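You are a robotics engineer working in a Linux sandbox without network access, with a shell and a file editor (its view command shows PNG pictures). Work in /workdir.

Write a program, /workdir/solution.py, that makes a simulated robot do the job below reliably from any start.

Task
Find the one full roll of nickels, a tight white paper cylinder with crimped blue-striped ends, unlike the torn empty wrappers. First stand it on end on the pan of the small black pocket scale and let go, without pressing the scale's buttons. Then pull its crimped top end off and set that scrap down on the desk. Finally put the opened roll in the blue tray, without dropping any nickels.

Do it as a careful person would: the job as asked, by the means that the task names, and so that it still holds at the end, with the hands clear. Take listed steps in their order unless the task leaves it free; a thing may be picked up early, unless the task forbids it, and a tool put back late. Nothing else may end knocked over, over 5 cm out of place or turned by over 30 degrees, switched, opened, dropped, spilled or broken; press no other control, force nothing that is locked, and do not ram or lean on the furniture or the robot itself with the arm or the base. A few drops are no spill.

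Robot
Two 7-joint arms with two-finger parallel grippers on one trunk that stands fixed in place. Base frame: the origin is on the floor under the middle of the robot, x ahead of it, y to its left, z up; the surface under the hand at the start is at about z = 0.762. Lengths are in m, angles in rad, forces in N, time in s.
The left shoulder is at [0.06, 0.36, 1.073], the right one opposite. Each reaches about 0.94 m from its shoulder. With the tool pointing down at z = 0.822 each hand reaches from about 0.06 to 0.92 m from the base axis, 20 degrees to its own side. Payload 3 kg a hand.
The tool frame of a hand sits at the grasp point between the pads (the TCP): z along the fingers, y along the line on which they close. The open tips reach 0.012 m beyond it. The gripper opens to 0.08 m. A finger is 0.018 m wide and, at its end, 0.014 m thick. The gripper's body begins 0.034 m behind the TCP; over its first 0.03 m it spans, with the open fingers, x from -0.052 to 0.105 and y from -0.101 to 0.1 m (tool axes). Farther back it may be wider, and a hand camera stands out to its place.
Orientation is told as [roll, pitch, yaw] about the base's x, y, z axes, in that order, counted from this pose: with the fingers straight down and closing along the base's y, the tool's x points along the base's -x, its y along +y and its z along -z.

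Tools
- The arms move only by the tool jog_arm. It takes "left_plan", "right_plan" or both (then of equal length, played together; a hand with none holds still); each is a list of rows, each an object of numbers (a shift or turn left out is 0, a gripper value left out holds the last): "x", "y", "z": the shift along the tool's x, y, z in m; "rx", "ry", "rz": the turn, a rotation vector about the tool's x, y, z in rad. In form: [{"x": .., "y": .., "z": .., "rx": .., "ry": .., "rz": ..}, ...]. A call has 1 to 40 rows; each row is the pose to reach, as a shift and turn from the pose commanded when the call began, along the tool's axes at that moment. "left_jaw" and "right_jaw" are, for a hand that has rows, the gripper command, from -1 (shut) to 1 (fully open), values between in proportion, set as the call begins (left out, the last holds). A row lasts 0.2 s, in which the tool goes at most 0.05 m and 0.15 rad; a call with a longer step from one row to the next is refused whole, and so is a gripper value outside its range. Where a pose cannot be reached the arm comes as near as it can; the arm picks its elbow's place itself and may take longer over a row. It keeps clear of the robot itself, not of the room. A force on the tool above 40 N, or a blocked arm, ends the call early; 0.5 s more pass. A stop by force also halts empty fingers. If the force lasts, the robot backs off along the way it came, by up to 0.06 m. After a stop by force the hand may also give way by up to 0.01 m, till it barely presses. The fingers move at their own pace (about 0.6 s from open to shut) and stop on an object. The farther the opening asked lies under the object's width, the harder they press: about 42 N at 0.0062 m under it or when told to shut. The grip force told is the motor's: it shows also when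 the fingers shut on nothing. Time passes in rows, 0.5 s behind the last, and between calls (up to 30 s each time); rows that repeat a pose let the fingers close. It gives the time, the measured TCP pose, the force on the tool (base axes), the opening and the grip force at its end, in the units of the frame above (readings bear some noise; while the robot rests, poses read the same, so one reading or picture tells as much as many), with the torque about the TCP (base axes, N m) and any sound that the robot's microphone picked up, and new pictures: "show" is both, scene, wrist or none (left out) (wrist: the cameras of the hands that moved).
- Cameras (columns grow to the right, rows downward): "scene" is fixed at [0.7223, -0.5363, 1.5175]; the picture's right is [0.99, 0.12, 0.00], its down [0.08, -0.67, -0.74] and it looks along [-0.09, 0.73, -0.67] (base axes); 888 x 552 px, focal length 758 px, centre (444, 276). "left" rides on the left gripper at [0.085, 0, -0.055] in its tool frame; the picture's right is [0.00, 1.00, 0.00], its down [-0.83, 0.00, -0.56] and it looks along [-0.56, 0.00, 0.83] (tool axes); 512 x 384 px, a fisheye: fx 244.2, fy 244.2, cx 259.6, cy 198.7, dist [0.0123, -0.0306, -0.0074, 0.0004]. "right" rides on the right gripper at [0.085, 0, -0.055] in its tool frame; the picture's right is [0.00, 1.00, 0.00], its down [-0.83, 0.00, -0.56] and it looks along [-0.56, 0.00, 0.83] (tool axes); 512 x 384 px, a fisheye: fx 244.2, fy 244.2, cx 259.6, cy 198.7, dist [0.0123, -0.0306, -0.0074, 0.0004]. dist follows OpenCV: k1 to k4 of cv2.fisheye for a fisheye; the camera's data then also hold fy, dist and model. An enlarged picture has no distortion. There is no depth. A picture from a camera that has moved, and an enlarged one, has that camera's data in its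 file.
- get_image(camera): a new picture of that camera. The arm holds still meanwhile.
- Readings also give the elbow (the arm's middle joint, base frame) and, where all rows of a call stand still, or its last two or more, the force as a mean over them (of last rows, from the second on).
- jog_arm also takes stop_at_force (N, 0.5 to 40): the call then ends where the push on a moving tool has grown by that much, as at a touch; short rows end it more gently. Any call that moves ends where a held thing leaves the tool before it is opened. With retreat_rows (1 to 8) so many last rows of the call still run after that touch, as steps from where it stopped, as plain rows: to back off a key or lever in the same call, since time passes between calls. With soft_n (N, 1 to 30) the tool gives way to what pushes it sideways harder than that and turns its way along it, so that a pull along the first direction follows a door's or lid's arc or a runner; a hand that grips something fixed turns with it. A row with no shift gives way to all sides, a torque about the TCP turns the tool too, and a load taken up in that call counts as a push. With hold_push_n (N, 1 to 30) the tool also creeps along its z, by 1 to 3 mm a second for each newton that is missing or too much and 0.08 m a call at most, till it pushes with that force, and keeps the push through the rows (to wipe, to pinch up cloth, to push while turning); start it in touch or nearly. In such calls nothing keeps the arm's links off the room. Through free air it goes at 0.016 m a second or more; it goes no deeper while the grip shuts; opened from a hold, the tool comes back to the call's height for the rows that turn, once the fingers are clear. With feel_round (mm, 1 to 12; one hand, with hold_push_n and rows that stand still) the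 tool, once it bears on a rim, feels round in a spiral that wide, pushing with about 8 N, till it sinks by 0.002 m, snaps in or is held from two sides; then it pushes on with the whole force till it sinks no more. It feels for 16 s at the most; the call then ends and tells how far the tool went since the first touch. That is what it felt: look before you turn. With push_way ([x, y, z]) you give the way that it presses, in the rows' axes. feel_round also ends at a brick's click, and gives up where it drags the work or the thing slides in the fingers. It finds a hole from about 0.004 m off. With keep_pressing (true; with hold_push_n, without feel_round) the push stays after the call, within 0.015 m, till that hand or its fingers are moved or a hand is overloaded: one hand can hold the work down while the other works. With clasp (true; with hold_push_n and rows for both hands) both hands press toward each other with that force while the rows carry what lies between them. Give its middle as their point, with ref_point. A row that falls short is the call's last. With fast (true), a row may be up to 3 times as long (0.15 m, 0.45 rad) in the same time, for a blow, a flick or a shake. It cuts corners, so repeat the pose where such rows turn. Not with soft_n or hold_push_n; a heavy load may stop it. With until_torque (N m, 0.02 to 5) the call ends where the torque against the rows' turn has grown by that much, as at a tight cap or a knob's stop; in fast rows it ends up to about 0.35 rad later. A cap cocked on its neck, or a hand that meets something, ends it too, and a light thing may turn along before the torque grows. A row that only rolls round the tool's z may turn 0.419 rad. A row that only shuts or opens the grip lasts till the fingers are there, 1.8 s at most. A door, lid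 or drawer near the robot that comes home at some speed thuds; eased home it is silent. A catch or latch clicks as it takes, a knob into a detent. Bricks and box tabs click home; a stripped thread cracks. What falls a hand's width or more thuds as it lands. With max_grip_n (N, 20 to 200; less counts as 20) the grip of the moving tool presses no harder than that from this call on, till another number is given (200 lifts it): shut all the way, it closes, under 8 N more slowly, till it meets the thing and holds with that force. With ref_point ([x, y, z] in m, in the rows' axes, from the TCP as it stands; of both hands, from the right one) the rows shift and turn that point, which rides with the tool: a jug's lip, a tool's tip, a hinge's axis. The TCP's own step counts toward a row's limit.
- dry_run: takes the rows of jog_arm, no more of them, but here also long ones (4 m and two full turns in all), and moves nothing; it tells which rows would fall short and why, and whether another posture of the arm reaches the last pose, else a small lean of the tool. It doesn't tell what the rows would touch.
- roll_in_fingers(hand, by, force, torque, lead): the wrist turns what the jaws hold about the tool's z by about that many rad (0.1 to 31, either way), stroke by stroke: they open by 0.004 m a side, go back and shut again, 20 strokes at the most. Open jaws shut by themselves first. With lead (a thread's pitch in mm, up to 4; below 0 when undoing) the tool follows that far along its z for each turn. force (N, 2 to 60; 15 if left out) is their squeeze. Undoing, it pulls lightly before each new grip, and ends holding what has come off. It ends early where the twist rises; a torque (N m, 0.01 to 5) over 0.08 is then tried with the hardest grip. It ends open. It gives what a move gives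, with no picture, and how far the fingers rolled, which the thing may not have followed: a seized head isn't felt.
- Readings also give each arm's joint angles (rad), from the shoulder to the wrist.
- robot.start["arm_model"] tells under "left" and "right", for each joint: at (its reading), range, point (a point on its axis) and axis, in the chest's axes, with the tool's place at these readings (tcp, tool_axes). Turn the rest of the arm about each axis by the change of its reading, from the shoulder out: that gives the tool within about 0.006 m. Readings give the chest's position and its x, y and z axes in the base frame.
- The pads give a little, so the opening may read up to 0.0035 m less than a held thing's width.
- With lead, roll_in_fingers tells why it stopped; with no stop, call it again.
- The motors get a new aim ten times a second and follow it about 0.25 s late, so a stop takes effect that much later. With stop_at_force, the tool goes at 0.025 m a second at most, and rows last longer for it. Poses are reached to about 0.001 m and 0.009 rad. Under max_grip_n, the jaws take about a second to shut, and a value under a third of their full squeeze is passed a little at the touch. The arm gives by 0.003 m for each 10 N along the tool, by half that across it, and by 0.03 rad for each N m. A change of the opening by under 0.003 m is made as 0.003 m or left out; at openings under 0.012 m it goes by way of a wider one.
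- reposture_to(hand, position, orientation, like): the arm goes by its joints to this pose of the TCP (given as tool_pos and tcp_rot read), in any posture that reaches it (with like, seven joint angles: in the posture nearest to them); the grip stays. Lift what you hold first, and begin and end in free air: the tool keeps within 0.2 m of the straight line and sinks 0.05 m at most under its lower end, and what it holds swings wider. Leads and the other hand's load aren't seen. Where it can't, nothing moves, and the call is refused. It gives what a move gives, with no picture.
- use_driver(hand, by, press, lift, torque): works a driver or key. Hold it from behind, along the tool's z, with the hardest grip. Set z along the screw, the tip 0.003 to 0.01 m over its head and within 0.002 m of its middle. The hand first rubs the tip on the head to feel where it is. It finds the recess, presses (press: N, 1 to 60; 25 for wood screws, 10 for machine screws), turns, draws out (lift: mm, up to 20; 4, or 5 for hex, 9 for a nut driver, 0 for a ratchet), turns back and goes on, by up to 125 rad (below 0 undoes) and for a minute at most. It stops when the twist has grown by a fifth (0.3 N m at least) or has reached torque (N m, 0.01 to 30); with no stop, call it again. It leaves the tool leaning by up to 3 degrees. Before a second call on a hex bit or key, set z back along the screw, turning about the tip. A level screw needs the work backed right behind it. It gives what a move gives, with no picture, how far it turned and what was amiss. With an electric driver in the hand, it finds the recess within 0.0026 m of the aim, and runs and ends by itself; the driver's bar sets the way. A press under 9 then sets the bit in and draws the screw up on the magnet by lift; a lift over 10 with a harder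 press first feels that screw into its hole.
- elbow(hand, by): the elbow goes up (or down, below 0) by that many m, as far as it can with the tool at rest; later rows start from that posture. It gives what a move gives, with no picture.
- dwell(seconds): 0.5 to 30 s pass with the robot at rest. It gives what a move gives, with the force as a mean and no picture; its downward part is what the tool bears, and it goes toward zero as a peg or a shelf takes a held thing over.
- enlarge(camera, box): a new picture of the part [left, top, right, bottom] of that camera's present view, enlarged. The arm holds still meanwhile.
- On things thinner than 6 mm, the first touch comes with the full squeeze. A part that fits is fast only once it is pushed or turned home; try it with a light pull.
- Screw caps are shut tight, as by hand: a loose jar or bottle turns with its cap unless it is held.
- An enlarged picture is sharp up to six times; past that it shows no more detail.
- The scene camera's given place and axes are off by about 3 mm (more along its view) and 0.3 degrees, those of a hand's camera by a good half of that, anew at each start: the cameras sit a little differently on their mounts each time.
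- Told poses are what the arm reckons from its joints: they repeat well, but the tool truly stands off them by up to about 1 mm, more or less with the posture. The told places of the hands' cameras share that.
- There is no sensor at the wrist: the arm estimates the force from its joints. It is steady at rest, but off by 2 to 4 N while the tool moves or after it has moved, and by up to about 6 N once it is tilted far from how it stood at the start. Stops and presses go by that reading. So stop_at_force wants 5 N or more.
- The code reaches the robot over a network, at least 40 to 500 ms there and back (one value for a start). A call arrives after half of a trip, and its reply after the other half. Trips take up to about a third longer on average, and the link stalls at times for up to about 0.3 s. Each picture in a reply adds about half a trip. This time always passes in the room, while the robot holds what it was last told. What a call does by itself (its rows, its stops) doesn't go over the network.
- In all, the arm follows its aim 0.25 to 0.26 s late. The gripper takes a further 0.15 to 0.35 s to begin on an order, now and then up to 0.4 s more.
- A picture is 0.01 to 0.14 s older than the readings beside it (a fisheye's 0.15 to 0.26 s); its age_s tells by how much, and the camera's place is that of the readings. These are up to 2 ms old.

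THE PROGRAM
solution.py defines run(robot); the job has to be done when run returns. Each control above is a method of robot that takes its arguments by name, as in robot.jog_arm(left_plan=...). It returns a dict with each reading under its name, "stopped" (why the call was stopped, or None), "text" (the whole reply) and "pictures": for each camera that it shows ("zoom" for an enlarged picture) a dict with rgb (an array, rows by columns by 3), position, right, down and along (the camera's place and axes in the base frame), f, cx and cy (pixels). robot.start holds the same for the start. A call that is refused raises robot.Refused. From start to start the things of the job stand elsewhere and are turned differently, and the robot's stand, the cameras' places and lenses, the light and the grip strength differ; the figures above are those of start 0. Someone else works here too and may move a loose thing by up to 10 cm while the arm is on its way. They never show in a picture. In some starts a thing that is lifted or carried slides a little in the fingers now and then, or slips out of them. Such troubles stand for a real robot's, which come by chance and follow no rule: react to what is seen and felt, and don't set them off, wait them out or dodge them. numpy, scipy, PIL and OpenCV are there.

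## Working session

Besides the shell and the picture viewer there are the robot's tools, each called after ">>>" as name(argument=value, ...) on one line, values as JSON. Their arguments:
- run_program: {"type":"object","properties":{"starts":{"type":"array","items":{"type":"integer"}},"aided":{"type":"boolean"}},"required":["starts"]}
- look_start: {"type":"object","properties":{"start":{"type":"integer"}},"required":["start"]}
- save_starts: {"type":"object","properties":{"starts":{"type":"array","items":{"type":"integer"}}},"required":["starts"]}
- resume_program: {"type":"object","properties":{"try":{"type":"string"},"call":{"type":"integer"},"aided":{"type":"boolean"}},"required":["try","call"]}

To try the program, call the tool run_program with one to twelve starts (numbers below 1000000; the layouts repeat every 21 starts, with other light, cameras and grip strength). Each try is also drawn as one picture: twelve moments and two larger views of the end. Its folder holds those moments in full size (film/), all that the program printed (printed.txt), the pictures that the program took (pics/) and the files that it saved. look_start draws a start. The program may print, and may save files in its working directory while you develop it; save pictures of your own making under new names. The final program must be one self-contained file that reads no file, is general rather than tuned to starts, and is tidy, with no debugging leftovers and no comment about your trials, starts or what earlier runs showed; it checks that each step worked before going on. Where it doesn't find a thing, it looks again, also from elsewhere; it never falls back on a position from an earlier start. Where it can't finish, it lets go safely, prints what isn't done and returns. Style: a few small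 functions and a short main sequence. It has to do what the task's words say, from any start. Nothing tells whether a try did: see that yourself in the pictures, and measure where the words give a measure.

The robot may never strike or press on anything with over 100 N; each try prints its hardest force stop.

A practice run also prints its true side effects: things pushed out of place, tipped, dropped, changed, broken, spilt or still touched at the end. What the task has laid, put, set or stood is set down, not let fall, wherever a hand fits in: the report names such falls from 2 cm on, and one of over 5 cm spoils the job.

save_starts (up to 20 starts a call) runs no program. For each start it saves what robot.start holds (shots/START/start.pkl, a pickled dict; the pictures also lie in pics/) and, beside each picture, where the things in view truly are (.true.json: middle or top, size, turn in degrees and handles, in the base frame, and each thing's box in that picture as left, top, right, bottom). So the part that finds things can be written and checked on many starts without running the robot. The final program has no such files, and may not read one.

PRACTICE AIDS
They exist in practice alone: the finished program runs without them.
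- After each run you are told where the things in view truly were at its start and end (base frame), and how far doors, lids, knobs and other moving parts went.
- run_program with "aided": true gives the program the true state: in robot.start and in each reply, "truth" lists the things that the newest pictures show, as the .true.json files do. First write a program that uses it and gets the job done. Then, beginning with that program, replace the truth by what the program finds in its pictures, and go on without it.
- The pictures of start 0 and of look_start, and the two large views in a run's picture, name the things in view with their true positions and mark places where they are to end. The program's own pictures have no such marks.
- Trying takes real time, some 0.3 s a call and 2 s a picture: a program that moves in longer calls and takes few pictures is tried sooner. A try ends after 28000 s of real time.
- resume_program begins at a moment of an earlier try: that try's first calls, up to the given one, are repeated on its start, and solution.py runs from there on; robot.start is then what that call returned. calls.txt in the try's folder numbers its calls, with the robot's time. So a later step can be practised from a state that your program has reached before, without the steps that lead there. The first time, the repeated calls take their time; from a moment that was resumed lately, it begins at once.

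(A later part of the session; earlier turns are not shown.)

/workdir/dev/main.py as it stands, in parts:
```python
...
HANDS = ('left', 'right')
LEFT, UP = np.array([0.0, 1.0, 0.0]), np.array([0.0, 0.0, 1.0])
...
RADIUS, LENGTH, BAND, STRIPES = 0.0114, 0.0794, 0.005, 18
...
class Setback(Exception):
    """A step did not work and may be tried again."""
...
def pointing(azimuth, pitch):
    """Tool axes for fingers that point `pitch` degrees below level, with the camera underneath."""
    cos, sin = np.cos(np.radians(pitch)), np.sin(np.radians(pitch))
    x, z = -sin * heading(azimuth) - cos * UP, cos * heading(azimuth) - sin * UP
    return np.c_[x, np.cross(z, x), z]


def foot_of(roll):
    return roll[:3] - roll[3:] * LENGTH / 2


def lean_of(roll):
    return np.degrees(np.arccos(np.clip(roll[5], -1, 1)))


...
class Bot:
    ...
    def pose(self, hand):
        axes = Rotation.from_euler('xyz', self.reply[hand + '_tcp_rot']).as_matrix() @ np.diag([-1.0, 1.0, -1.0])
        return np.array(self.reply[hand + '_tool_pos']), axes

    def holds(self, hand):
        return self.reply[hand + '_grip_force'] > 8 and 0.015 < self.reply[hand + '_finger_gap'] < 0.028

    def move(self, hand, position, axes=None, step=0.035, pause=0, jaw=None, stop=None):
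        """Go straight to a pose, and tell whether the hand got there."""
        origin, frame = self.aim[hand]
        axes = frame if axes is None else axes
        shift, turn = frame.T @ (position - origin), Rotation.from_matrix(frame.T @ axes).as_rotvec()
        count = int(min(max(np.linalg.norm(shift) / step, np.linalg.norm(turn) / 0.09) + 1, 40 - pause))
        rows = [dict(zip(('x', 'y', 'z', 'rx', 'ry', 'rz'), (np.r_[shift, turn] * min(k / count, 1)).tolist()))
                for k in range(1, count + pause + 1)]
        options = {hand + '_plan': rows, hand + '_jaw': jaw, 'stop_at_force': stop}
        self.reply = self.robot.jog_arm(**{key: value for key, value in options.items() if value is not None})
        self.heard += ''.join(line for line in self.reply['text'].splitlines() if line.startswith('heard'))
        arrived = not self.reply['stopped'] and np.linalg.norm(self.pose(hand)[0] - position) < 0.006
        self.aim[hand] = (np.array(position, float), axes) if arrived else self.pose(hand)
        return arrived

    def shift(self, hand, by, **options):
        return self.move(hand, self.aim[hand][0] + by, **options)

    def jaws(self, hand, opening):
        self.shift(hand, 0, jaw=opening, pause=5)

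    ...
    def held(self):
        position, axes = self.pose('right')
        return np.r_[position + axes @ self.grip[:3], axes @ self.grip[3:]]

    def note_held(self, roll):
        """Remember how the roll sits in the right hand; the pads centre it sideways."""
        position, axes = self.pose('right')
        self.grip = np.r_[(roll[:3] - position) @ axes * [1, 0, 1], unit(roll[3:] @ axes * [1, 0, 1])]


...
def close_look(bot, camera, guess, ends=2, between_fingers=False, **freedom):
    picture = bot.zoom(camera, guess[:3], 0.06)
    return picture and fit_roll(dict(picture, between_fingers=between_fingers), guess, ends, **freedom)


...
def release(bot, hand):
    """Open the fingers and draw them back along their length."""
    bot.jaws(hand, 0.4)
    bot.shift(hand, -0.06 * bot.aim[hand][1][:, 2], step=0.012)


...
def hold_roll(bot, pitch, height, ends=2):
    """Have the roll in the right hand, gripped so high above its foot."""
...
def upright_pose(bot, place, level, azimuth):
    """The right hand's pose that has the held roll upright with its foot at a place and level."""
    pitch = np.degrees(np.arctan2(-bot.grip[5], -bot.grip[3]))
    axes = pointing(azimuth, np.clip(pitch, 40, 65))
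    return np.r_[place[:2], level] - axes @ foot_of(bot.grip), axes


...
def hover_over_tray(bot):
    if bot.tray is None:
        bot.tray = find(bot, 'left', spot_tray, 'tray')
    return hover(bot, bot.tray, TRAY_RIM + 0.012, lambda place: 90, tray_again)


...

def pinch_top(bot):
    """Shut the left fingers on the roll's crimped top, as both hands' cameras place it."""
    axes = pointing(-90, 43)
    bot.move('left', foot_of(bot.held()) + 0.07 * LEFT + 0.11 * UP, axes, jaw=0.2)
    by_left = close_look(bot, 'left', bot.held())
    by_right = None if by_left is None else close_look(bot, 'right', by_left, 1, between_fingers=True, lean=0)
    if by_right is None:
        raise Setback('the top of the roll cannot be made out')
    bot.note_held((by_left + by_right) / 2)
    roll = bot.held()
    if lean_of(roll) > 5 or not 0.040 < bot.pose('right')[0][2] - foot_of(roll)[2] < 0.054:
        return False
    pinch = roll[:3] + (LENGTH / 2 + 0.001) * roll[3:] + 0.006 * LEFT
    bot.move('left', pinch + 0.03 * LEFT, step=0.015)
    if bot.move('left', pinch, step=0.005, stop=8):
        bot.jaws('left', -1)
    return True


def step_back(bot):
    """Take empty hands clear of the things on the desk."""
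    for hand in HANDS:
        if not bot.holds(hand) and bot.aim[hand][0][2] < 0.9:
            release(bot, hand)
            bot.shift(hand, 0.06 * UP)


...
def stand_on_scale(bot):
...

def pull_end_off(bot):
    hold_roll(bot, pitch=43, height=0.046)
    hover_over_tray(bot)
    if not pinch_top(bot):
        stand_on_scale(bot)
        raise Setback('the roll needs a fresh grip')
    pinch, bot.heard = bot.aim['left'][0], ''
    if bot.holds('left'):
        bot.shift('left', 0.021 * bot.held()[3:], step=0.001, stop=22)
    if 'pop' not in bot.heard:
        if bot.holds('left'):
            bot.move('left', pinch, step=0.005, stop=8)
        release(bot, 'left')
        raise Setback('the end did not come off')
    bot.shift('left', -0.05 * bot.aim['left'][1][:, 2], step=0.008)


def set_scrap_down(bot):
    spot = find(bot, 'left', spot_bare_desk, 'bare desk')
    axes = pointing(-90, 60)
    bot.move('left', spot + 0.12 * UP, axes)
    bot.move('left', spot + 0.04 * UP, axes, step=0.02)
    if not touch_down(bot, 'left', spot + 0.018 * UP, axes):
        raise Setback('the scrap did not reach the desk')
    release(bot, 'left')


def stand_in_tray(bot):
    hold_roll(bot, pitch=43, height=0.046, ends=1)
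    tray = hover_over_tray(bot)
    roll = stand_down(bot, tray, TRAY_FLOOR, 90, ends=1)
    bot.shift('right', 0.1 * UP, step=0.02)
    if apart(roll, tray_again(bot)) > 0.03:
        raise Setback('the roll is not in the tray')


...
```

```bash
cd /workdir && ls runs | tail -5 && cat runs/015_start15/out.txt | cut -c1-260 | head -120; cat dev/sheet.py
```

```text
011_start12
012_start12
013_start6
014_start2
015_start15
1 1.4 stand_on_scale.find left [0.5001, 0.2993, 1.0402] gap 0.0801 0.0 F [0.8, -1.9, 2.1] [0.8, 0.3, 0.5]  
2    pic stand_on_scale.find.spot_scale left [('nickel ', [0.873, -0.057, 0.803], 5), ('coin tr', [0.553, -0.07, 0.776], 0), ('scale p', [0.75, 0.17, 0.78], None)]
      -> fit_flat [0.7455 0.171  0.0117]
3 3.1 stand_on_scale.find right [0.5005, -0.1797, 1.0403] gap 0.0801 0.1 F [0.7, -1.4, 0.3] [-0.1, 0.5, 1.2]  
4    pic stand_on_scale.find.spot_tray right [('nickel ', [0.873, -0.057, 0.803], 5), ('coin tr', [0.553, -0.07, 0.776], 0), ('scale p', [0.75, 0.17, 0.78], None)]
      -> fit_flat [ 0.548  -0.0721  3.2135]
5 4.3 stand_on_scale.hold_roll.find right [0.5005, -0.1797, 1.04] gap 0.0801 0.1 F [0.8, -1.4, 0.2] [0.3, 0.7, 1.4]  
6    pic stand_on_scale.hold_roll.find.spot_roll right [('nickel ', [0.873, -0.057, 0.803], 5), ('coin tr', [0.553, -0.07, 0.776], 0), ('scale p', [0.75, 0.17, 0.78], None)]
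7    pic stand_on_scale.hold_roll.find.spot_roll right [('nickel ', [0.873, -0.057, 0.803], 5), ('coin tr', [0.553, -0.07, 0.776], 0), ('scale p', [0.75, 0.17, 0.78], None)]
      -> fit_roll [ 0.8717 -0.059   0.8028  0.064  -0.0364  0.9973]
8 7.9 stand_on_scale.hold_roll.reach_round right [0.7903, -0.0899, 0.9146] gap 0.0601 0.1 F [0.2, -0.8, 2.2] [1.5, -2.2, 1.1]  
9    pic stand_on_scale.hold_roll.reach_round right [('nickel ', [0.873, -0.057, 0.803], 5), ('crimped', [0.875, -0.058, 0.836], 5), ('coin tr', [0.553, -0.07, 0.776], 0), ('scale p', [0.75, 0.17, 0.78], None)]
      -> fit_roll [ 0.8718 -0.0568  0.8044  0.064  -0.0367  0.9973]
10 9.2 stand_on_scale.hold_roll.reach_round right [0.8308, -0.0727, 0.8646] gap 0.0601 0.0 F [1.4, -2.0, 2.0] [0.3, -0.3, -1.2]  
11    pic stand_on_scale.hold_roll.reach_round right [('nickel ', [0.873, -0.057, 0.803], 5), ('crimped', [0.875, -0.058, 0.836], 5), ('coin tr', [0.553, -0.07, 0.776], 0), ('scale p', [0.75, 0.17, 0.78], None)]
      -> fit_roll [ 0.8718 -0.0585  0.8046  0.0701 -0.0347  0.9969]
12 10.9 stand_on_scale.hold_roll.reach_round right [0.8673, -0.0614, 0.8188] gap 0.0601 0.0 F [0.6, -2.3, 1.8] [-0.8, 0.4, 1.3]  
13    pic stand_on_scale.hold_roll.reach_round right [('nickel ', [0.873, -0.057, 0.803], 5), ('crimped', [0.875, -0.058, 0.836], 5), ('coin tr', [0.553, -0.07, 0.776], 0), ('scale p', [0.75, 0.17, 0.78], None)]
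      -> fit_roll [ 0.8704 -0.0594  0.8045  0.0814 -0.0286  0.9963]
14 13.5 stand_on_scale.hold_roll.jaws right [0.8674, -0.0613, 0.8188] gap 0.0231 30.7 F [0.6, -2.3, 1.9] [-0.8, 1.1, 1.8]  
15 14.9 stand_on_scale.hold_roll right [0.8668, -0.061, 0.8521] gap 0.0231 31.1 F [0.6, -2.2, 1.9] [2.3, 1.0, -1.9]  
16    pic stand_on_scale.hold_roll.check_grip right [('nickel ', [0.873, -0.058, 0.836], 4), ('crimped', [0.875, -0.058, 0.87], 4), ('coin tr', [0.553, -0.07, 0.776], 0), ('scale p', [0.75, 0.17, 0.78], None)]
      -> fit_roll [ 0.8704 -0.0616  0.8374  0.0913  0.0335  0.9953]
17 18.8 stand_on_scale.hover right [0.7421, 0.1674, 0.8641] gap 0.0231 31.4 F [1.1, -2.1, 2.5] [1.4, -0.8, -3.4]  
18    pic stand_on_scale.hover.check_grip right [('nickel ', [0.748, 0.173, 0.849], 1), ('crimped', [0.748, 0.173, 0.882], 1), ('coin tr', [0.553, -0.07, 0.776], 0), ('scale p', [0.75, 0.17, 0.779], None)]
      -> fit_roll [0.7459 0.169  0.8492 0.0291 0.0318 0.9991]
19    pic stand_on_scale.hover.scale_again.spot_scale right [('nickel ', [0.747, 0.173, 0.848], 1), ('crimped', [0.748, 0.173, 0.882], 1), ('coin tr', [0.553, -0.07, 0.776], 0), ('scale p', [0.75, 0.17, 0.779], None)]
      -> fit_flat [ 0.7481  0.1647 -0.029 ]
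20 20.7 stand_on_scale.stand_down.touch_down right [0.7438, 0.1616, 0.8394] gap 0.0231 31.4 F [1.0, -2.1, 2.5] [0.0, 0.4, -0.7]  
21 23.6 stand_on_scale.stand_down.touch_down right [0.7439, 0.1616, 0.8324] gap 0.0231 31.3 F [1.0, -1.9, 2.5] [1.0, 0.1, 0.9] stopped in row 12 (right hand): the force on the tool changed by as much as was asked; the commanded pose now lies on the row's line,
22 26.0 stand_on_scale.stand_down.release.jaws right [0.7439, 0.1616, 0.8319] gap 0.0561 0.1 F [1.0, -1.8, 2.5] [2.0, 0.5, -0.6]  
23 27.8 stand_on_scale.stand_down.release right [0.7108, 0.1366, 0.8753] gap 0.0561 0.0 F [1.3, -1.7, 2.1] [0.0, -0.6, -3.7]  
24    pic stand_on_scale.stand_down right [('nickel ', [0.75, 0.167, 0.818], 0), ('crimped', [0.75, 0.167, 0.851], 0), ('coin tr', [0.553, -0.07, 0.776], 0), ('scale p', [0.75, 0.17, 0.777], None)]
      -> fit_roll [0.749  0.1624 0.8171 0.0058 0.005  1.    ]
25    pic stand_on_scale.scale_again.spot_scale right [('nickel ', [0.75, 0.167, 0.818], 0), ('crimped', [0.75, 0.167, 0.851], 0), ('coin tr', [0.553, -0.07, 0.776], 0), ('scale p', [0.75, 0.17, 0.777], None)]
      -> fit_flat [ 0.7469  0.1618 -0.0528]
26 29.5 pull_end_off.hold_roll.reach_round right [0.6681, 0.1025, 0.9116] gap 0.0601 0.0 F [0.2, -1.7, 3.2] [1.7, 0.9, -0.7]  
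27    pic pull_end_off.hold_roll.reach_round right [('nickel ', [0.75, 0.167, 0.818], 0), ('crimped', [0.75, 0.167, 0.851], 0), ('coin tr', [0.553, -0.07, 0.776], 0), ('scale p', [0.75, 0.17, 0.777], None)]
      -> fit_roll [0.7485 0.1626 0.8183 0.0025 0.0056 1.    ]
28 30.8 pull_end_off.hold_roll.reach_round right [0.7084, 0.1321, 0.8655] gap 0.0601 0.0 F [0.3, -1.2, 2.6] [0.6, -0.2, 0.0]  
29    pic pull_end_off.hold_roll.reach_round right [('nickel ', [0.75, 0.167, 0.818], 0), ('crimped', [0.75, 0.167, 0.851], 0), ('coin tr', [0.553, -0.07, 0.776], 0), ('scale p', [0.75, 0.17, 0.777], None)]
      -> fit_roll [0.7491 0.1628 0.8196 0.016  0.0148 0.9998]
30 32.6 pull_end_off.hold_roll.reach_round right [0.7443, 0.1579, 0.8253] gap 0.0601 0.0 F [0.3, -1.1, 2.4] [1.3, 0.7, -1.1]  
31    pic pull_end_off.hold_roll.reach_round right [('nickel ', [0.75, 0.167, 0.818], 0), ('crimped', [0.75, 0.167, 0.851], 0), ('coin tr', [0.553, -0.07, 0.776], 0), ('scale p', [0.75, 0.17, 0.777], None)]
      -> fit_roll [0.7494 0.1641 0.8166 0.0586 0.0628 0.9963]
32 35.3 pull_end_off.hold_roll.jaws right [0.7445, 0.1586, 0.8253] gap 0.0231 30.7 F [0.2, -1.1, 2.4] [0.3, 0.7, -1.5]  
33 36.5 pull_end_off.hold_roll right [0.7446, 0.1588, 0.8598] gap 0.0231 30.5 F [0.2, -1.2, 2.6] [0.2, 1.1, -2.4]  
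34    pic pull_end_off.hold_roll.check_grip right [('nickel ', [0.751, 0.164, 0.852], 0), ('crimped', [0.751, 0.164, 0.886], 0), ('coin tr', [0.553, -0.07, 0.776], 0), ('scale p', [0.75, 0.17, 0.779], None)]
      -> fit_roll [ 0.7489  0.1602  0.8528 -0.0005  0.0013  1.    ]
35 40.9 pull_end_off.hover_over_tray.hover right [0.5466, -0.0774, 0.8482] gap 0.0231 31.3 F [2.3, -1.2, 2.6] [2.0, -0.2, -5.0]  
36    pic pull_end_off.hover_over_tray.hover.check_grip right [('nickel ', [0.547, -0.07, 0.84], 0), ('crimped', [0.547, -0.07, 0.873], 0), ('coin tr', [0.553, -0.07, 0.776], 0), ('scale p', [0.75, 0.17, 0.78], None)]
      -> fit_roll [ 0.549  -0.0703  0.8398  0.0081  0.0964  0.9953]
37 45.4 pull_end_off.hover_over_tray.hover.tray_again left [0.545, 0.0658, 0.9697] gap 0.0801 0.2 F [1.1, 0.7, -1.1] [0.6, -0.4, -3.8]  
38    pic pull_end_off.hover_over_tray.hover.tray_again.spot_tray left [('nickel ', [0.547, -0.07, 0.84], 0), ('crimped', [0.547, -0.069, 0.873], 0), ('coin tr', [0.553, -0.07, 0.776], 0), ('scale p', [0.75, 0.17, 0.779], None)]
      -> fit_flat [ 0.5544 -0.0614 -3.0654]
39 47.0 pull_end_off.pinch_top left [0.5448, -0.0046, 0.91] gap 0.048 0.1 F [1.7, 0.4, -1.6] [1.3, -1.2, -4.0]  
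40    pic pull_end_off.pinch_top left [('nickel ', [0.547, -0.069, 0.84], 0), ('crimped', [0.547, -0.069, 0.873], 0), ('coin tr', [0.553, -0.07, 0.776], 0), ('scale p', [0.75, 0.17, 0.779], None)]
      -> fit_roll [ 0.5484 -0.0694  0.8385 -0.0054 -0.0157  0.9999]
41    pic pull_end_off.pinch_top right [('nickel ', [0.547, -0.07, 0.84], 0), ('crimped', [0.547, -0.069, 0.873], 0), ('coin tr', [0.553, -0.07, 0.776], 0), ('scale p', [0.75, 0.17, 0.779], None)]
      -> fit_roll [ 0.549  -0.0738  0.8411 -0.0054 -0.0157  0.9999]
42 48.8 pull_end_off.pinch_top left [0.5442, -0.0356, 0.8794] gap 0.048 0.1 F [1.2, 0.0, -0.2] [1.1, -0.8, -4.2]  
43 50.6 pull_end_off.pinch_top left [0.5447, -0.0663, 0.8796] gap 0.048 0.1 F [0.4, 0.4, -1.7] [1.1, -0.8, -4.0]  
44 53.2 pull_end_off.pinch_top.jaws left [0.5458, -0.0659, 0.8796] gap 0.0229 30.9 F [3.9, -1.2, -2.0] [-2.6, -0.4, -3.6]  
45 57.8 pull_end_off left [0.545, -0.0653, 0.8883] gap 0.0227 31.2 F [1.1, -0.1, -1.9] [-1.0, -1.7, -4.2] stopped in row 20 (left hand): the force on the tool changed by as much as was asked; the commanded pose now lies on the row's line, as far along as the t
46 59.0 pull_end_off left [0.5454, -0.0665, 0.8862] gap 0.0227 31.1 F [1.1, 0.6, 1.2] [-1.2, -2.4, -3.2] stopped in row 2 (left hand): the force on the tool changed by as much as was asked; the commanded pose now lies on the row's line, as far along as the too
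47 61.1 pull_end_off.release.jaws left [0.545, -0.0666, 0.8862] gap 0.0557 0.0 F [0.8, 0.2, 1.0] [0.3, -1.1, -2.1]  
48 62.9 pull_end_off.release left [0.5452, -0.0234, 0.9274] gap 0.0557 0.1 F [1.5, -2.9, -2.1] [0.5, -1.2, -2.1]  
SETBACK the end did not come off
49 63.7 pull_end_off.hover_over_tray.hover right [0.552, -0.0663, 0.858] gap 0.0231 30.6 F [1.1, -2.4, -1.6] [-0.3, -1.5, -4.0]  
50    pic pull_end_off.hover_over_tray.hover.check_grip right [('nickel ', [0.553, -0.058, 0.849], 1), ('crimped', [0.552, -0.058, 0.883], 1), ('coin tr', [0.553, -0.07, 0.776], 0), ('scale p', [0.75, 0.17, 0.78], None)]
      -> fit_roll [ 0.5547 -0.0581  0.8492 -0.0041  0.0955  0.9954]
SETBACK the way is blocked or out of reach
51 64.8 pull_end_off.hover_over_tray.hover right [0.5545, -0.0662, 0.8499] gap 0.0231 30.9 F [1.1, -2.1, -1.4] [0.9, -1.9, -1.5]  
52    pic pull_end_off.hover_over_tray.hover.check_grip right [('nickel ', [0.555, -0.059, 0.841], 1), ('crimped', [0.555, -0.058, 0.875], 2), ('coin tr', [0.553, -0.07, 0.776], 0), ('scale p', [0.75, 0.17, 0.78], None)]
      -> fit_roll [ 0.557  -0.0584  0.8414  0.0106  0.0894  0.9959]
53 66.5 pull_end_off.hover_over_tray.hover.tray_again left [0.5539, 0.0792, 0.9717] gap 0.0557 0.1 F [2.1, -2.6, 0.0] [1.0, -2.3, -2.8]  
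54    pic pull_end_off.hover_over_tray.hover.tray_again.spot_tray left [('nickel ', [0.555, -0.058, 0.841], 1), ('crimped', [0.555, -0.058, 0.875], 2), ('coin tr', [0.553, -0.07, 0.776], 0), ('scale p', [0.75, 0.17, 0.779], None)]
      -> fit_flat [ 0.552  -0.0585 -3.0848]
55 68.3 pull_end_off.pinch_top left [0.5543, 0.0085, 0.9106] gap 0.0477 0.1 F [0.7, -0.9, 1.1] [0.7, -2.4, -3.3]  
56    pic pull_end_off.pinch_top left [('nickel ', [0.555, -0.058, 0.841], 1), ('crimped', [0.555, -0.058, 0.875], 2), ('coin tr', [0.553, -0.07, 0.776], 0), ('scale p', [0.75, 0.17, 0.779], None)]
      -> fit_roll [ 0.5563 -0.0583  0.8401 -0.0062 -0.0024  1.    ]
57    pic pull_end_off.pinch_top right [('nickel ', [0.555, -0.059, 0.841], 1), ('crimped', [0.555, -0.058, 0.875], 2), ('coin tr', [0.553, -0.07, 0.776], 0), ('scale p', [0.75, 0.17, 0.779], None)]
      -> fit_roll [ 0.5567 -0.0627  0.842  -0.0062 -0.0024  1.    ]
58 70.2 pull_end_off.pinch_top left [0.5544, -0.0255, 0.8817] gap 0.0477 0.0 F [1.2, 0.2, -0.4] [0.4, -2.6, -3.6]  
59 72.0 pull_end_off.pinch_top left [0.5542, -0.0556, 0.8818] gap 0.0477 0.1 F [1.0, 1.4, 0.1] [0.6, -2.6, -3.7]  
60 74.2 pull_end_off.pinch_top.jaws left [0.5545, -0.0555, 0.8819] gap 0.0227 30.9 F [2.0, 1.4, 0.3] [-0.7, -2.8, -3.7]  
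61 78.3 pull_end_off left [0.5548, -0.056, 0.893] gap 0.0224 31.1 F [-0.6, 0.8, 4.5] [3.3, -3.8, -9.2] stopped in row 18 (left hand): the force on the tool changed by as much as was asked; the commanded pose now lies on the row's line, as far along as the tool
62 79.5 pull_end_off left [0.5544, -0.0554, 0.891] gap 0.0222 31.3 F [2.0, 1.6, -0.2] [1.9, -2.1, -4.6] stopped in row 3 (left hand): the force on the tool changed by as much as was asked; the commanded pose now lies on the row's line, as far along as the tool
63 81.7 pull_end_off.release.jaws left [0.5546, -0.0556, 0.8903] gap 0.0563 0.0 F [2.1, -0.5, -0.4] [1.3, -1.5, -3.9]  
64 83.3 pull_end_off.release left [0.5542, -0.0116, 0.9308] gap 0.0563 0.1 F [-0.3, -1.4, -2.5] [1.0, -1.6, -4.0]  
SETBACK the end did not come off
65 84.1 pull_end_off.hover_over_tray.hover right [0.5518, -0.0634, 0.8529] gap 0.0231 31.0 F [-0.3, -1.3, -2.4] [2.1, -2.2, -3.2]  
66    pic pull_end_off.hover_over_tray.hover.check_grip right [('nickel ', [0.552, -0.056, 0.845], 1), ('crimped', [0.552, -0.055, 0.883], 1), ('coin tr', [0.553, -0.07, 0.776], 0), ('scale p', [0.75, 0.17, 0.779], None)]
      -> fit_roll [ 0.5541 -0.0554  0.8444  0.0033  0.1141  0.9935]
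67 85.8 pull_end_off.hover_over_tray.hover.tray_again left [0.5517, 0.0795, 0.9745] gap 0.0563 0.1 F [1.1, -1.1, -0.7] [2.2, -2.1, -2.8]  
68    pic pull_end_off.hover_over_tray.hover.tray_again.spot_tray left [('nickel ', [0.552, -0.055, 0.845], 1), ('crimped', [0.552, -0.055, 0.883], 1), ('coin tr', [0.553, -0.07, 0.776], 0), ('scale p', [0.75, 0.17, 0.779], None)]
      -> fit_flat [ 0.5513 -0.0578  0.0616]
69 87.6 pull_end_off.pinch_top left [0.5519, 0.0101, 0.9149] gap 0.0484 0.1 F [-0.2, -0.7, -1.4] [2.1, -1.8, -3.2]  
70    pic pull_end_off.pinch_top left [('nickel ', [0.552, -0.056, 0.845], 1), ('crimped', [0.552, -0.055, 0.883], 1), ('coin tr', [0.553, -0.07, 0.776], 0), ('scale p', [0.75, 0.17, 0.779], None)]
      -> fit_roll [ 0.5532 -0.0549  0.844  -0.0104 -0.0213  0.9997]
71    pic pull_end_off.pinch_top right [('nickel ', [0.552, -0.055, 0.845], 1), ('crimped', [0.552, -0.055, 0.883], 1), ('coin tr', [0.553, -0.07, 0.776], 0), ('scale p', [0.75, 0.17, 0.779], None)]
      -> fit_roll [ 0.554  -0.0583  0.8455 -0.0104 -0.0213  0.9997]
72 89.4 pull_end_off.pinch_top left [0.5518, -0.0218, 0.8853] gap 0.0484 0.1 F [1.3, 0.3, -0.4] [1.7, -1.8, -4.0]  
73 91.2 pull_end_off.pinch_top left [0.5514, -0.052, 0.8846] gap 0.0484 0.1 F [2.0, 0.2, -0.4] [1.2, -1.9, -4.1]  
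74 93.8 pull_end_off.pinch_top.jaws left [0.5518, -0.0522, 0.8845] gap 0.0227 31.0 F [3.3, 0.7, -0.5] [-0.6, -1.7, -3.7]  
75 98.1 pull_end_off left [0.5518, -0.0519, 0.8924] gap 0.0227 31.2 F [1.8, -1.1, -1.8] [1.0, -3.5, -2.6] stopped in row 18 (left hand): the force on the tool changed by as much as was asked; the commanded pose now lies on the row's line, as far along as the t
76 99.5 pull_end_off left [0.5518, -0.0518, 0.8897] gap 0.0227 31.2 F [0.9, 0.2, -0.5] [1.3, -2.4, -1.4] stopped in row 2 (left hand): the force on the tool changed by as much as was asked; the commanded pose now lies on the row's line, as far along as the too
77 101.5 pull_end_off.release.jaws left [0.5519, -0.0518, 0.8896] gap 0.0557 0.1 F [1.3, -0.4, 0.1] [1.1, -2.2, -1.8]  
78 103.1 pull_end_off.release left [0.5513, -0.0084, 0.9307] gap 0.0557 0.0 F [1.1, -1.7, -1.8] [0.9, -2.1, -1.9]  
SETBACK the end did not come off
79 103.9 pull_end_off.hover_over_tray.hover right [0.5508, -0.0632, 0.8574] gap 0.0231 30.8 F [1.0, -1.6, -1.9] [-0.2, -1.7, -2.0]  
80    pic pull_end_off.hover_over_tray.hover.check_grip right [('nickel ', [0.551, -0.056, 0.849], 1), ('crimped', [0.551, -0.055, 0.888], 2), ('coin tr', [0.553, -0.07, 0.776], 0), ('scale p', [0.75, 0.17, 0.779], None)]
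      -> fit_roll [ 0.5534 -0.0554  0.8489 -0.003   0.1114  0.9938]
SETBACK the way is blocked or out of reach
81 106.9 let_go right [0.5511, -0.063, 0.8152] gap 0.0229 30.8 F [0.8, -2.2, -1.2] [2.3, -1.4, -0.9] stopped in row 11 (right hand): the force on the tool changed by as much as was asked; the commanded pose now lies on the row's line, as far along as the tool 
82 109.1 let_go.release.jaws right [0.5511, -0.063, 0.8152] gap 0.0559 0.0 F [0.8, -2.2, -1.2] [2.2, -1.4, -1.7]  
83 110.8 let_go.release right [0.5503, -0.1057, 0.8571] gap 0.0559 0.1 F [0.9, -2.0, -1.3] [1.4, -1.2, -2.1]  
import sys,pickle,cv2,numpy as np
# sheet.py out cols size tagspec dirs...
out=sys.argv[1];cols=int(sys.argv[2]);sz=int(sys.argv[3]);tags=sys.argv[4].split(',');ims=[]
for d in sys.argv[5:]:
    for e in pickle.load(open(d+'/log.pkl','rb')):
        if e['tag'] in tags or e['tag']+'/'+e['cam'] in tags:
            im=cv2.imdecode(e['pic']['rgb'],1)[...,::-1].copy();s=sz/im.shape[1]
            im=cv2.resize(im,None,fx=s,fy=s,interpolation=cv2.INTER_AREA)
            cv2.putText(im,d.split('start')[-1]+' '+e['tag'],(3,12),0,0.4,(0,255,255),1);ims.append(im)
h=max(i.shape[0] for i in ims);rows=(len(ims)+cols-1)//cols
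M=np.zeros((rows*h,cols*sz,3),np.uint8)
for k,i in enumerate(ims):M[k//cols*h:k//cols*h+i.shape[0],k%cols*sz:k%cols*sz+sz]=i
cv2.imwrite(out,M)
```

View /workdir/start0/pics/000_scene.png

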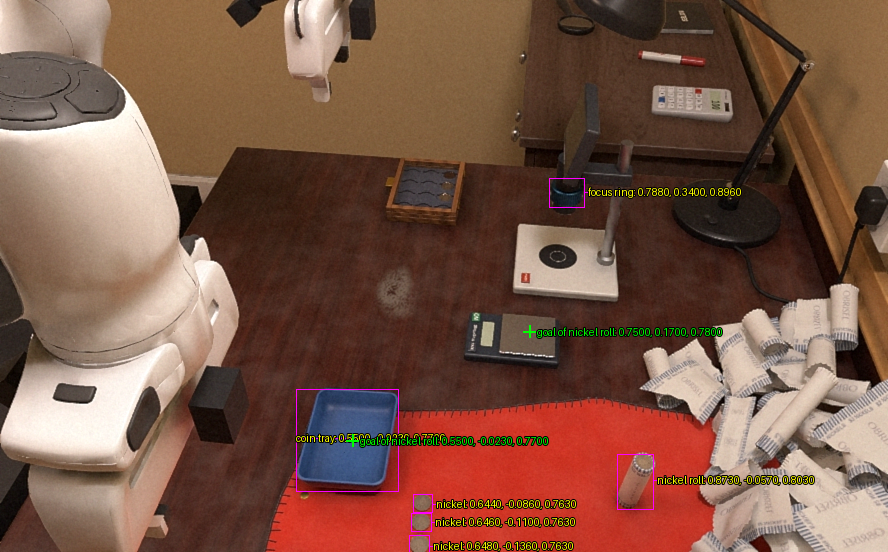

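```bash
cd /workdir && cp dev/main.py dev/main_v1.py && python3 - <<'E'
s=open('dev/main.py').read()
def rep(a,b,n=1):
    global s
    assert s.count(a)>=1,a
    s=s.replace(a,b)
rep("""        self.aim[hand] = (np.array(position, float), axes) if arrived else self.pose(hand)
        return arrived
""","""        self.aim[hand] = np.array(position, float), axes
        if not arrived:
            self.aim = {name: self.pose(name) for name in HANDS}
        return arrived
""")
rep("np.clip(pitch, 40, 65)","np.clip(pitch, 38, 65)")
a=s.index("def pinch_top(bot):");b=s.index("def step_back")
s=s[:a]+'''def measure_grip(bot):
    """Place the held roll with both hands' cameras; tell whether it sits well for opening."""
    bot.move('left', foot_of(bot.held()) + 0.07 * LEFT + 0.11 * UP, pointing(-90, 43), jaw=0.2)
    by_left = close_look(bot, 'left', bot.held())
    by_right = None if by_left is None else close_look(bot, 'right', by_left, 1, between_fingers=True, lean=0)
    if by_right is None:
        raise Setback('the top of the roll cannot be made out')
    bot.note_held((by_left + by_right) / 2)
    roll = bot.held()
    return lean_of(roll) < 5 and 0.043 < bot.pose('right')[0][2] - foot_of(roll)[2] < 0.056


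def pinch_and_pull(bot, above):
    """Pinch the roll's top with the left finger tips, so far above it, and pull; tell what came of it."""
    roll = bot.held()
    pinch = roll[:3] + (LENGTH / 2 + above) * roll[3:] + 0.0035 * LEFT
    bot.move('left', pinch + 0.03 * LEFT, step=0.015, jaw=0.2)
    if not bot.move('left', pinch, step=0.005, stop=8):
        return 'stuck'
    bot.jaws('left', -1)
    bot.heard = ''
    if bot.holds('left'):
        bot.shift('left', 0.0205 * roll[3:], step=0.001, stop=18)
    if not bot.holds('left'):
        return 'missed'
    return 'off' if 'pop' in bot.heard else 'stuck'


'''+s[b:]
a=s.index("def pull_end_off(bot):");b=s.index("def set_scrap_down")
s=s[:a]+'''def pull_end_off(bot):
    hold_roll(bot, pitch=40, height=0.050)
    hover_over_tray(bot)
    if not measure_grip(bot):
        stand_on_scale(bot)
        raise Setback('the roll needs a fresh grip')
    above = 0.005
    for _ in range(3):
        outcome = pinch_and_pull(bot, above)
        if outcome == 'off':
            bot.shift('left', -0.05 * bot.aim['left'][1][:, 2], step=0.008)
            return
        bot.jaws('left', 0.2)
        above += 0.003 if outcome == 'stuck' else -0.003
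    release(bot, 'left')
    raise Setback('the end did not come off')


'''+s[b:]
rep("hold_roll(bot, pitch=43, height=0.046, ends=1)","hold_roll(bot, pitch=40, height=0.050, ends=1)")
open('dev/main.py','w').write(s)
E
cat dev/main.py dev/tail.py > solution.py; python3 -c "import ast;ast.parse(open('solution.py').read())"
```

```text
(no output)
```

>>> run_program(starts=[16,17], aided=true)

```text
start 16: the program ran to its end; ended at 93 s after 66 calls; force stops 0; side effects: none; picture: runs/016_start16/film.png
truly, at the start (base frame, m): nickel roll middle [0.873, -0.057, 0.803], turned -90.0 degrees; scale pan top [0.75, 0.17, 0.78], turned -90.0 degrees; coin tray middle [0.547, -0.036, 0.776], turned -70.0 degrees; focus ring middle [0.788, 0.34, 0.896], turned to 0.0 degrees (shut 0.0, open 180.0); coin microscope middle [0.8, 0.34, 0.896], turned -90.0 degrees; scale power button middle [0.678, 0.198, 0.775], slid to -0.0 (shut 0.0, open 0.002); scale tare button middle [0.678, 0.142, 0.775], slid to -0.0 (shut 0.0, open 0.002); nickel middle [0.648, -0.251, 0.763], turned -90.0 degrees; nickel middle [0.651, -0.187, 0.763], turned -10.0 degrees; nickel middle [0.65, -0.31, 0.763], turned -80.0 degrees; nickel middle [0.649, -0.163, 0.763], turned -5.0 degrees; microscope power button middle [0.742, 0.285, 0.777], slid to -0.0 (shut 0.0, open 0.002); large loupe lens middle [0.734, -0.287, 0.771], turned to -145.0 degrees (shut 0.0, open -170.0); scale pan middle [0.75, 0.17, 0.779], slid to 0.0 (shut 0.0, open 0.003); folding loupe middle [0.72, -0.319, 0.771], turned -90.0 degrees; small loupe lens middle [0.713, -0.328, 0.771], turned to -0.0 degrees (shut 0.0, open -170.0)
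truly, at the end (base frame, m): nickel roll middle [0.546, -0.032, 0.807], turned -21.0 degrees; scale pan top [0.75, 0.17, 0.78], turned -90.0 degrees; coin tray middle [0.547, -0.036, 0.776], turned -70.0 degrees; nickel middle [0.644, -0.086, 0.763], turned -15.0 degrees; nickel middle [0.646, -0.11, 0.763], turned -20.0 degrees; nickel middle [0.648, -0.136, 0.763], turned -12.0 degrees; nickel middle [0.649, -0.163, 0.763], turned -5.0 degrees; nickel middle [0.651, -0.187, 0.763], turned -10.0 degrees; nickel middle [0.648, -0.251, 0.763], turned -90.0 degrees; scale tare button middle [0.678, 0.142, 0.775], slid to -0.0 (shut 0.0, open 0.002); large loupe lens middle [0.734, -0.287, 0.771], turned to -145.0 degrees (shut 0.0, open -170.0); crimped wrapper end middle [0.499, 0.205, 0.767], turned -21.0 degrees; folding loupe middle [0.72, -0.319, 0.771], turned -90.0 degrees; scale power button middle [0.678, 0.198, 0.775], slid to -0.0 (shut 0.0, open 0.002); pocket scale middle [0.73, 0.17, 0.767], turned -90.0 degrees; scale pan middle [0.75, 0.17, 0.779], slid to 0.0 (shut 0.0, open 0.003)
truly, parts that move: focus ring turns from 0 (shut) to 180 (open) degrees: 0 at the start, 0 to 0 on the way, 0 at the end; scale power button slides from 0 (shut) to 2 (open) mm: -0 at the start, -0 to -0 on the way, -0 at the end; scale tare button slides from 0 (shut) to 2 (open) mm: -0 at the start, -0 to -0 on the way, -0 at the end; microscope power button slides from 0 (shut) to 2 (open) mm: -0 at the start, -0 to -0 on the way, -0 at the end; large loupe lens turns from 0 (shut) to -170 (open) degrees: -145 at the start, -145 to -145 on the way, -145 at the end; scale pan slides from 0 (shut) to 3 (open) mm: 0 at the start, 0 to 2.7 on the way, 0 at the end; small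 loupe lens turns from 0 (shut) to -170 (open) degrees: -0 at the start, -0 to -0 on the way, -0 at the end; coin case lid turns from 0 (shut) to 105 (open) degrees: -0 at the start, -0 to -0 on the way, -0 at the end
Done.

start 17: the program ran to its end; ended at 96 s after 66 calls; force stops 0; side effects: none; picture: runs/016_start17/film.png
truly, at the start (base frame, m): nickel roll middle [0.873, -0.056, 0.803], turned -90.0 degrees; scale pan top [0.75, 0.17, 0.78], turned -90.0 degrees; coin tray middle [0.545, -0.056, 0.776], turned -104.0 degrees; nickel middle [0.648, -0.251, 0.763], turned -90.0 degrees; nickel middle [0.651, -0.187, 0.763], turned -10.0 degrees; nickel middle [0.649, -0.162, 0.763], turned -5.0 degrees; nickel middle [0.648, -0.136, 0.763], turned -12.0 degrees; nickel middle [0.651, -0.31, 0.763], turned -80.0 degrees; focus ring middle [0.788, 0.34, 0.896], turned to 0.0 degrees (shut 0.0, open 180.0); nickel middle [0.646, -0.11, 0.763], turned -20.0 degrees; large loupe lens middle [0.734, -0.287, 0.771], turned to -145.0 degrees (shut 0.0, open -170.0); nickel middle [0.644, -0.086, 0.763], turned -15.0 degrees; folding loupe middle [0.72, -0.319, 0.771], turned -90.0 degrees; small loupe lens middle [0.713, -0.328, 0.771], turned to -0.0 degrees (shut 0.0, open -170.0); nickel middle [0.65, -0.377, 0.763], turned -100.0 degrees; scale power button middle [0.678, 0.198, 0.775], slid to -0.0 (shut 0.0, open 0.002)
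truly, at the end (base frame, m): nickel roll middle [0.542, -0.05, 0.807], turned -25.0 degrees; scale pan top [0.75, 0.17, 0.78], turned -90.0 degrees; coin tray middle [0.545, -0.056, 0.776], turned -104.0 degrees; nickel middle [0.644, -0.086, 0.763], turned -15.0 degrees; nickel middle [0.646, -0.11, 0.763], turned -20.0 degrees; nickel middle [0.648, -0.136, 0.763], turned -12.0 degrees; nickel middle [0.649, -0.162, 0.763], turned -5.0 degrees; nickel middle [0.651, -0.187, 0.763], turned -10.0 degrees; nickel middle [0.648, -0.251, 0.763], turned -90.0 degrees; nickel middle [0.651, -0.31, 0.763], turned -80.0 degrees; large loupe lens middle [0.734, -0.287, 0.771], turned to -145.0 degrees (shut 0.0, open -170.0); scale tare button middle [0.678, 0.142, 0.775], slid to -0.0 (shut 0.0, open 0.002); folding loupe middle [0.72, -0.319, 0.771], turned -90.0 degrees; crimped wrapper end middle [0.501, 0.204, 0.767], turned -25.0 degrees; scale power button middle [0.678, 0.198, 0.775], slid to -0.0 (shut 0.0, open 0.002); pocket scale middle [0.73, 0.17, 0.767], turned -90.0 degrees
truly, parts that move: focus ring turns from 0 (shut) to 180 (open) degrees: 0 at the start, 0 to 0 on the way, 0 at the end; large loupe lens turns from 0 (shut) to -170 (open) degrees: -145 at the start, -145 to -145 on the way, -145 at the end; small loupe lens turns from 0 (shut) to -170 (open) degrees: -0 at the start, -0 to -0 on the way, -0 at the end; scale power button slides from 0 (shut) to 2 (open) mm: -0 at the start, -0 to -0 on the way, -0 at the end; coin case lid turns from 0 (shut) to 105 (open) degrees: -0 at the start, -0 to -0 on the way, -0 at the end; scale pan slides from 0 (shut) to 3 (open) mm: 0 at the start, 0 to 3 on the way, 0 at the end; scale tare button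 slides from 0 (shut) to 2 (open) mm: -0 at the start, -0 to -0 on the way, -0 at the end; microscope power button slides from 0 (shut) to 2 (open) mm: -0 at the start, -0 to -0 on the way, -0 at the end
Done, but something was heard to fall.
```

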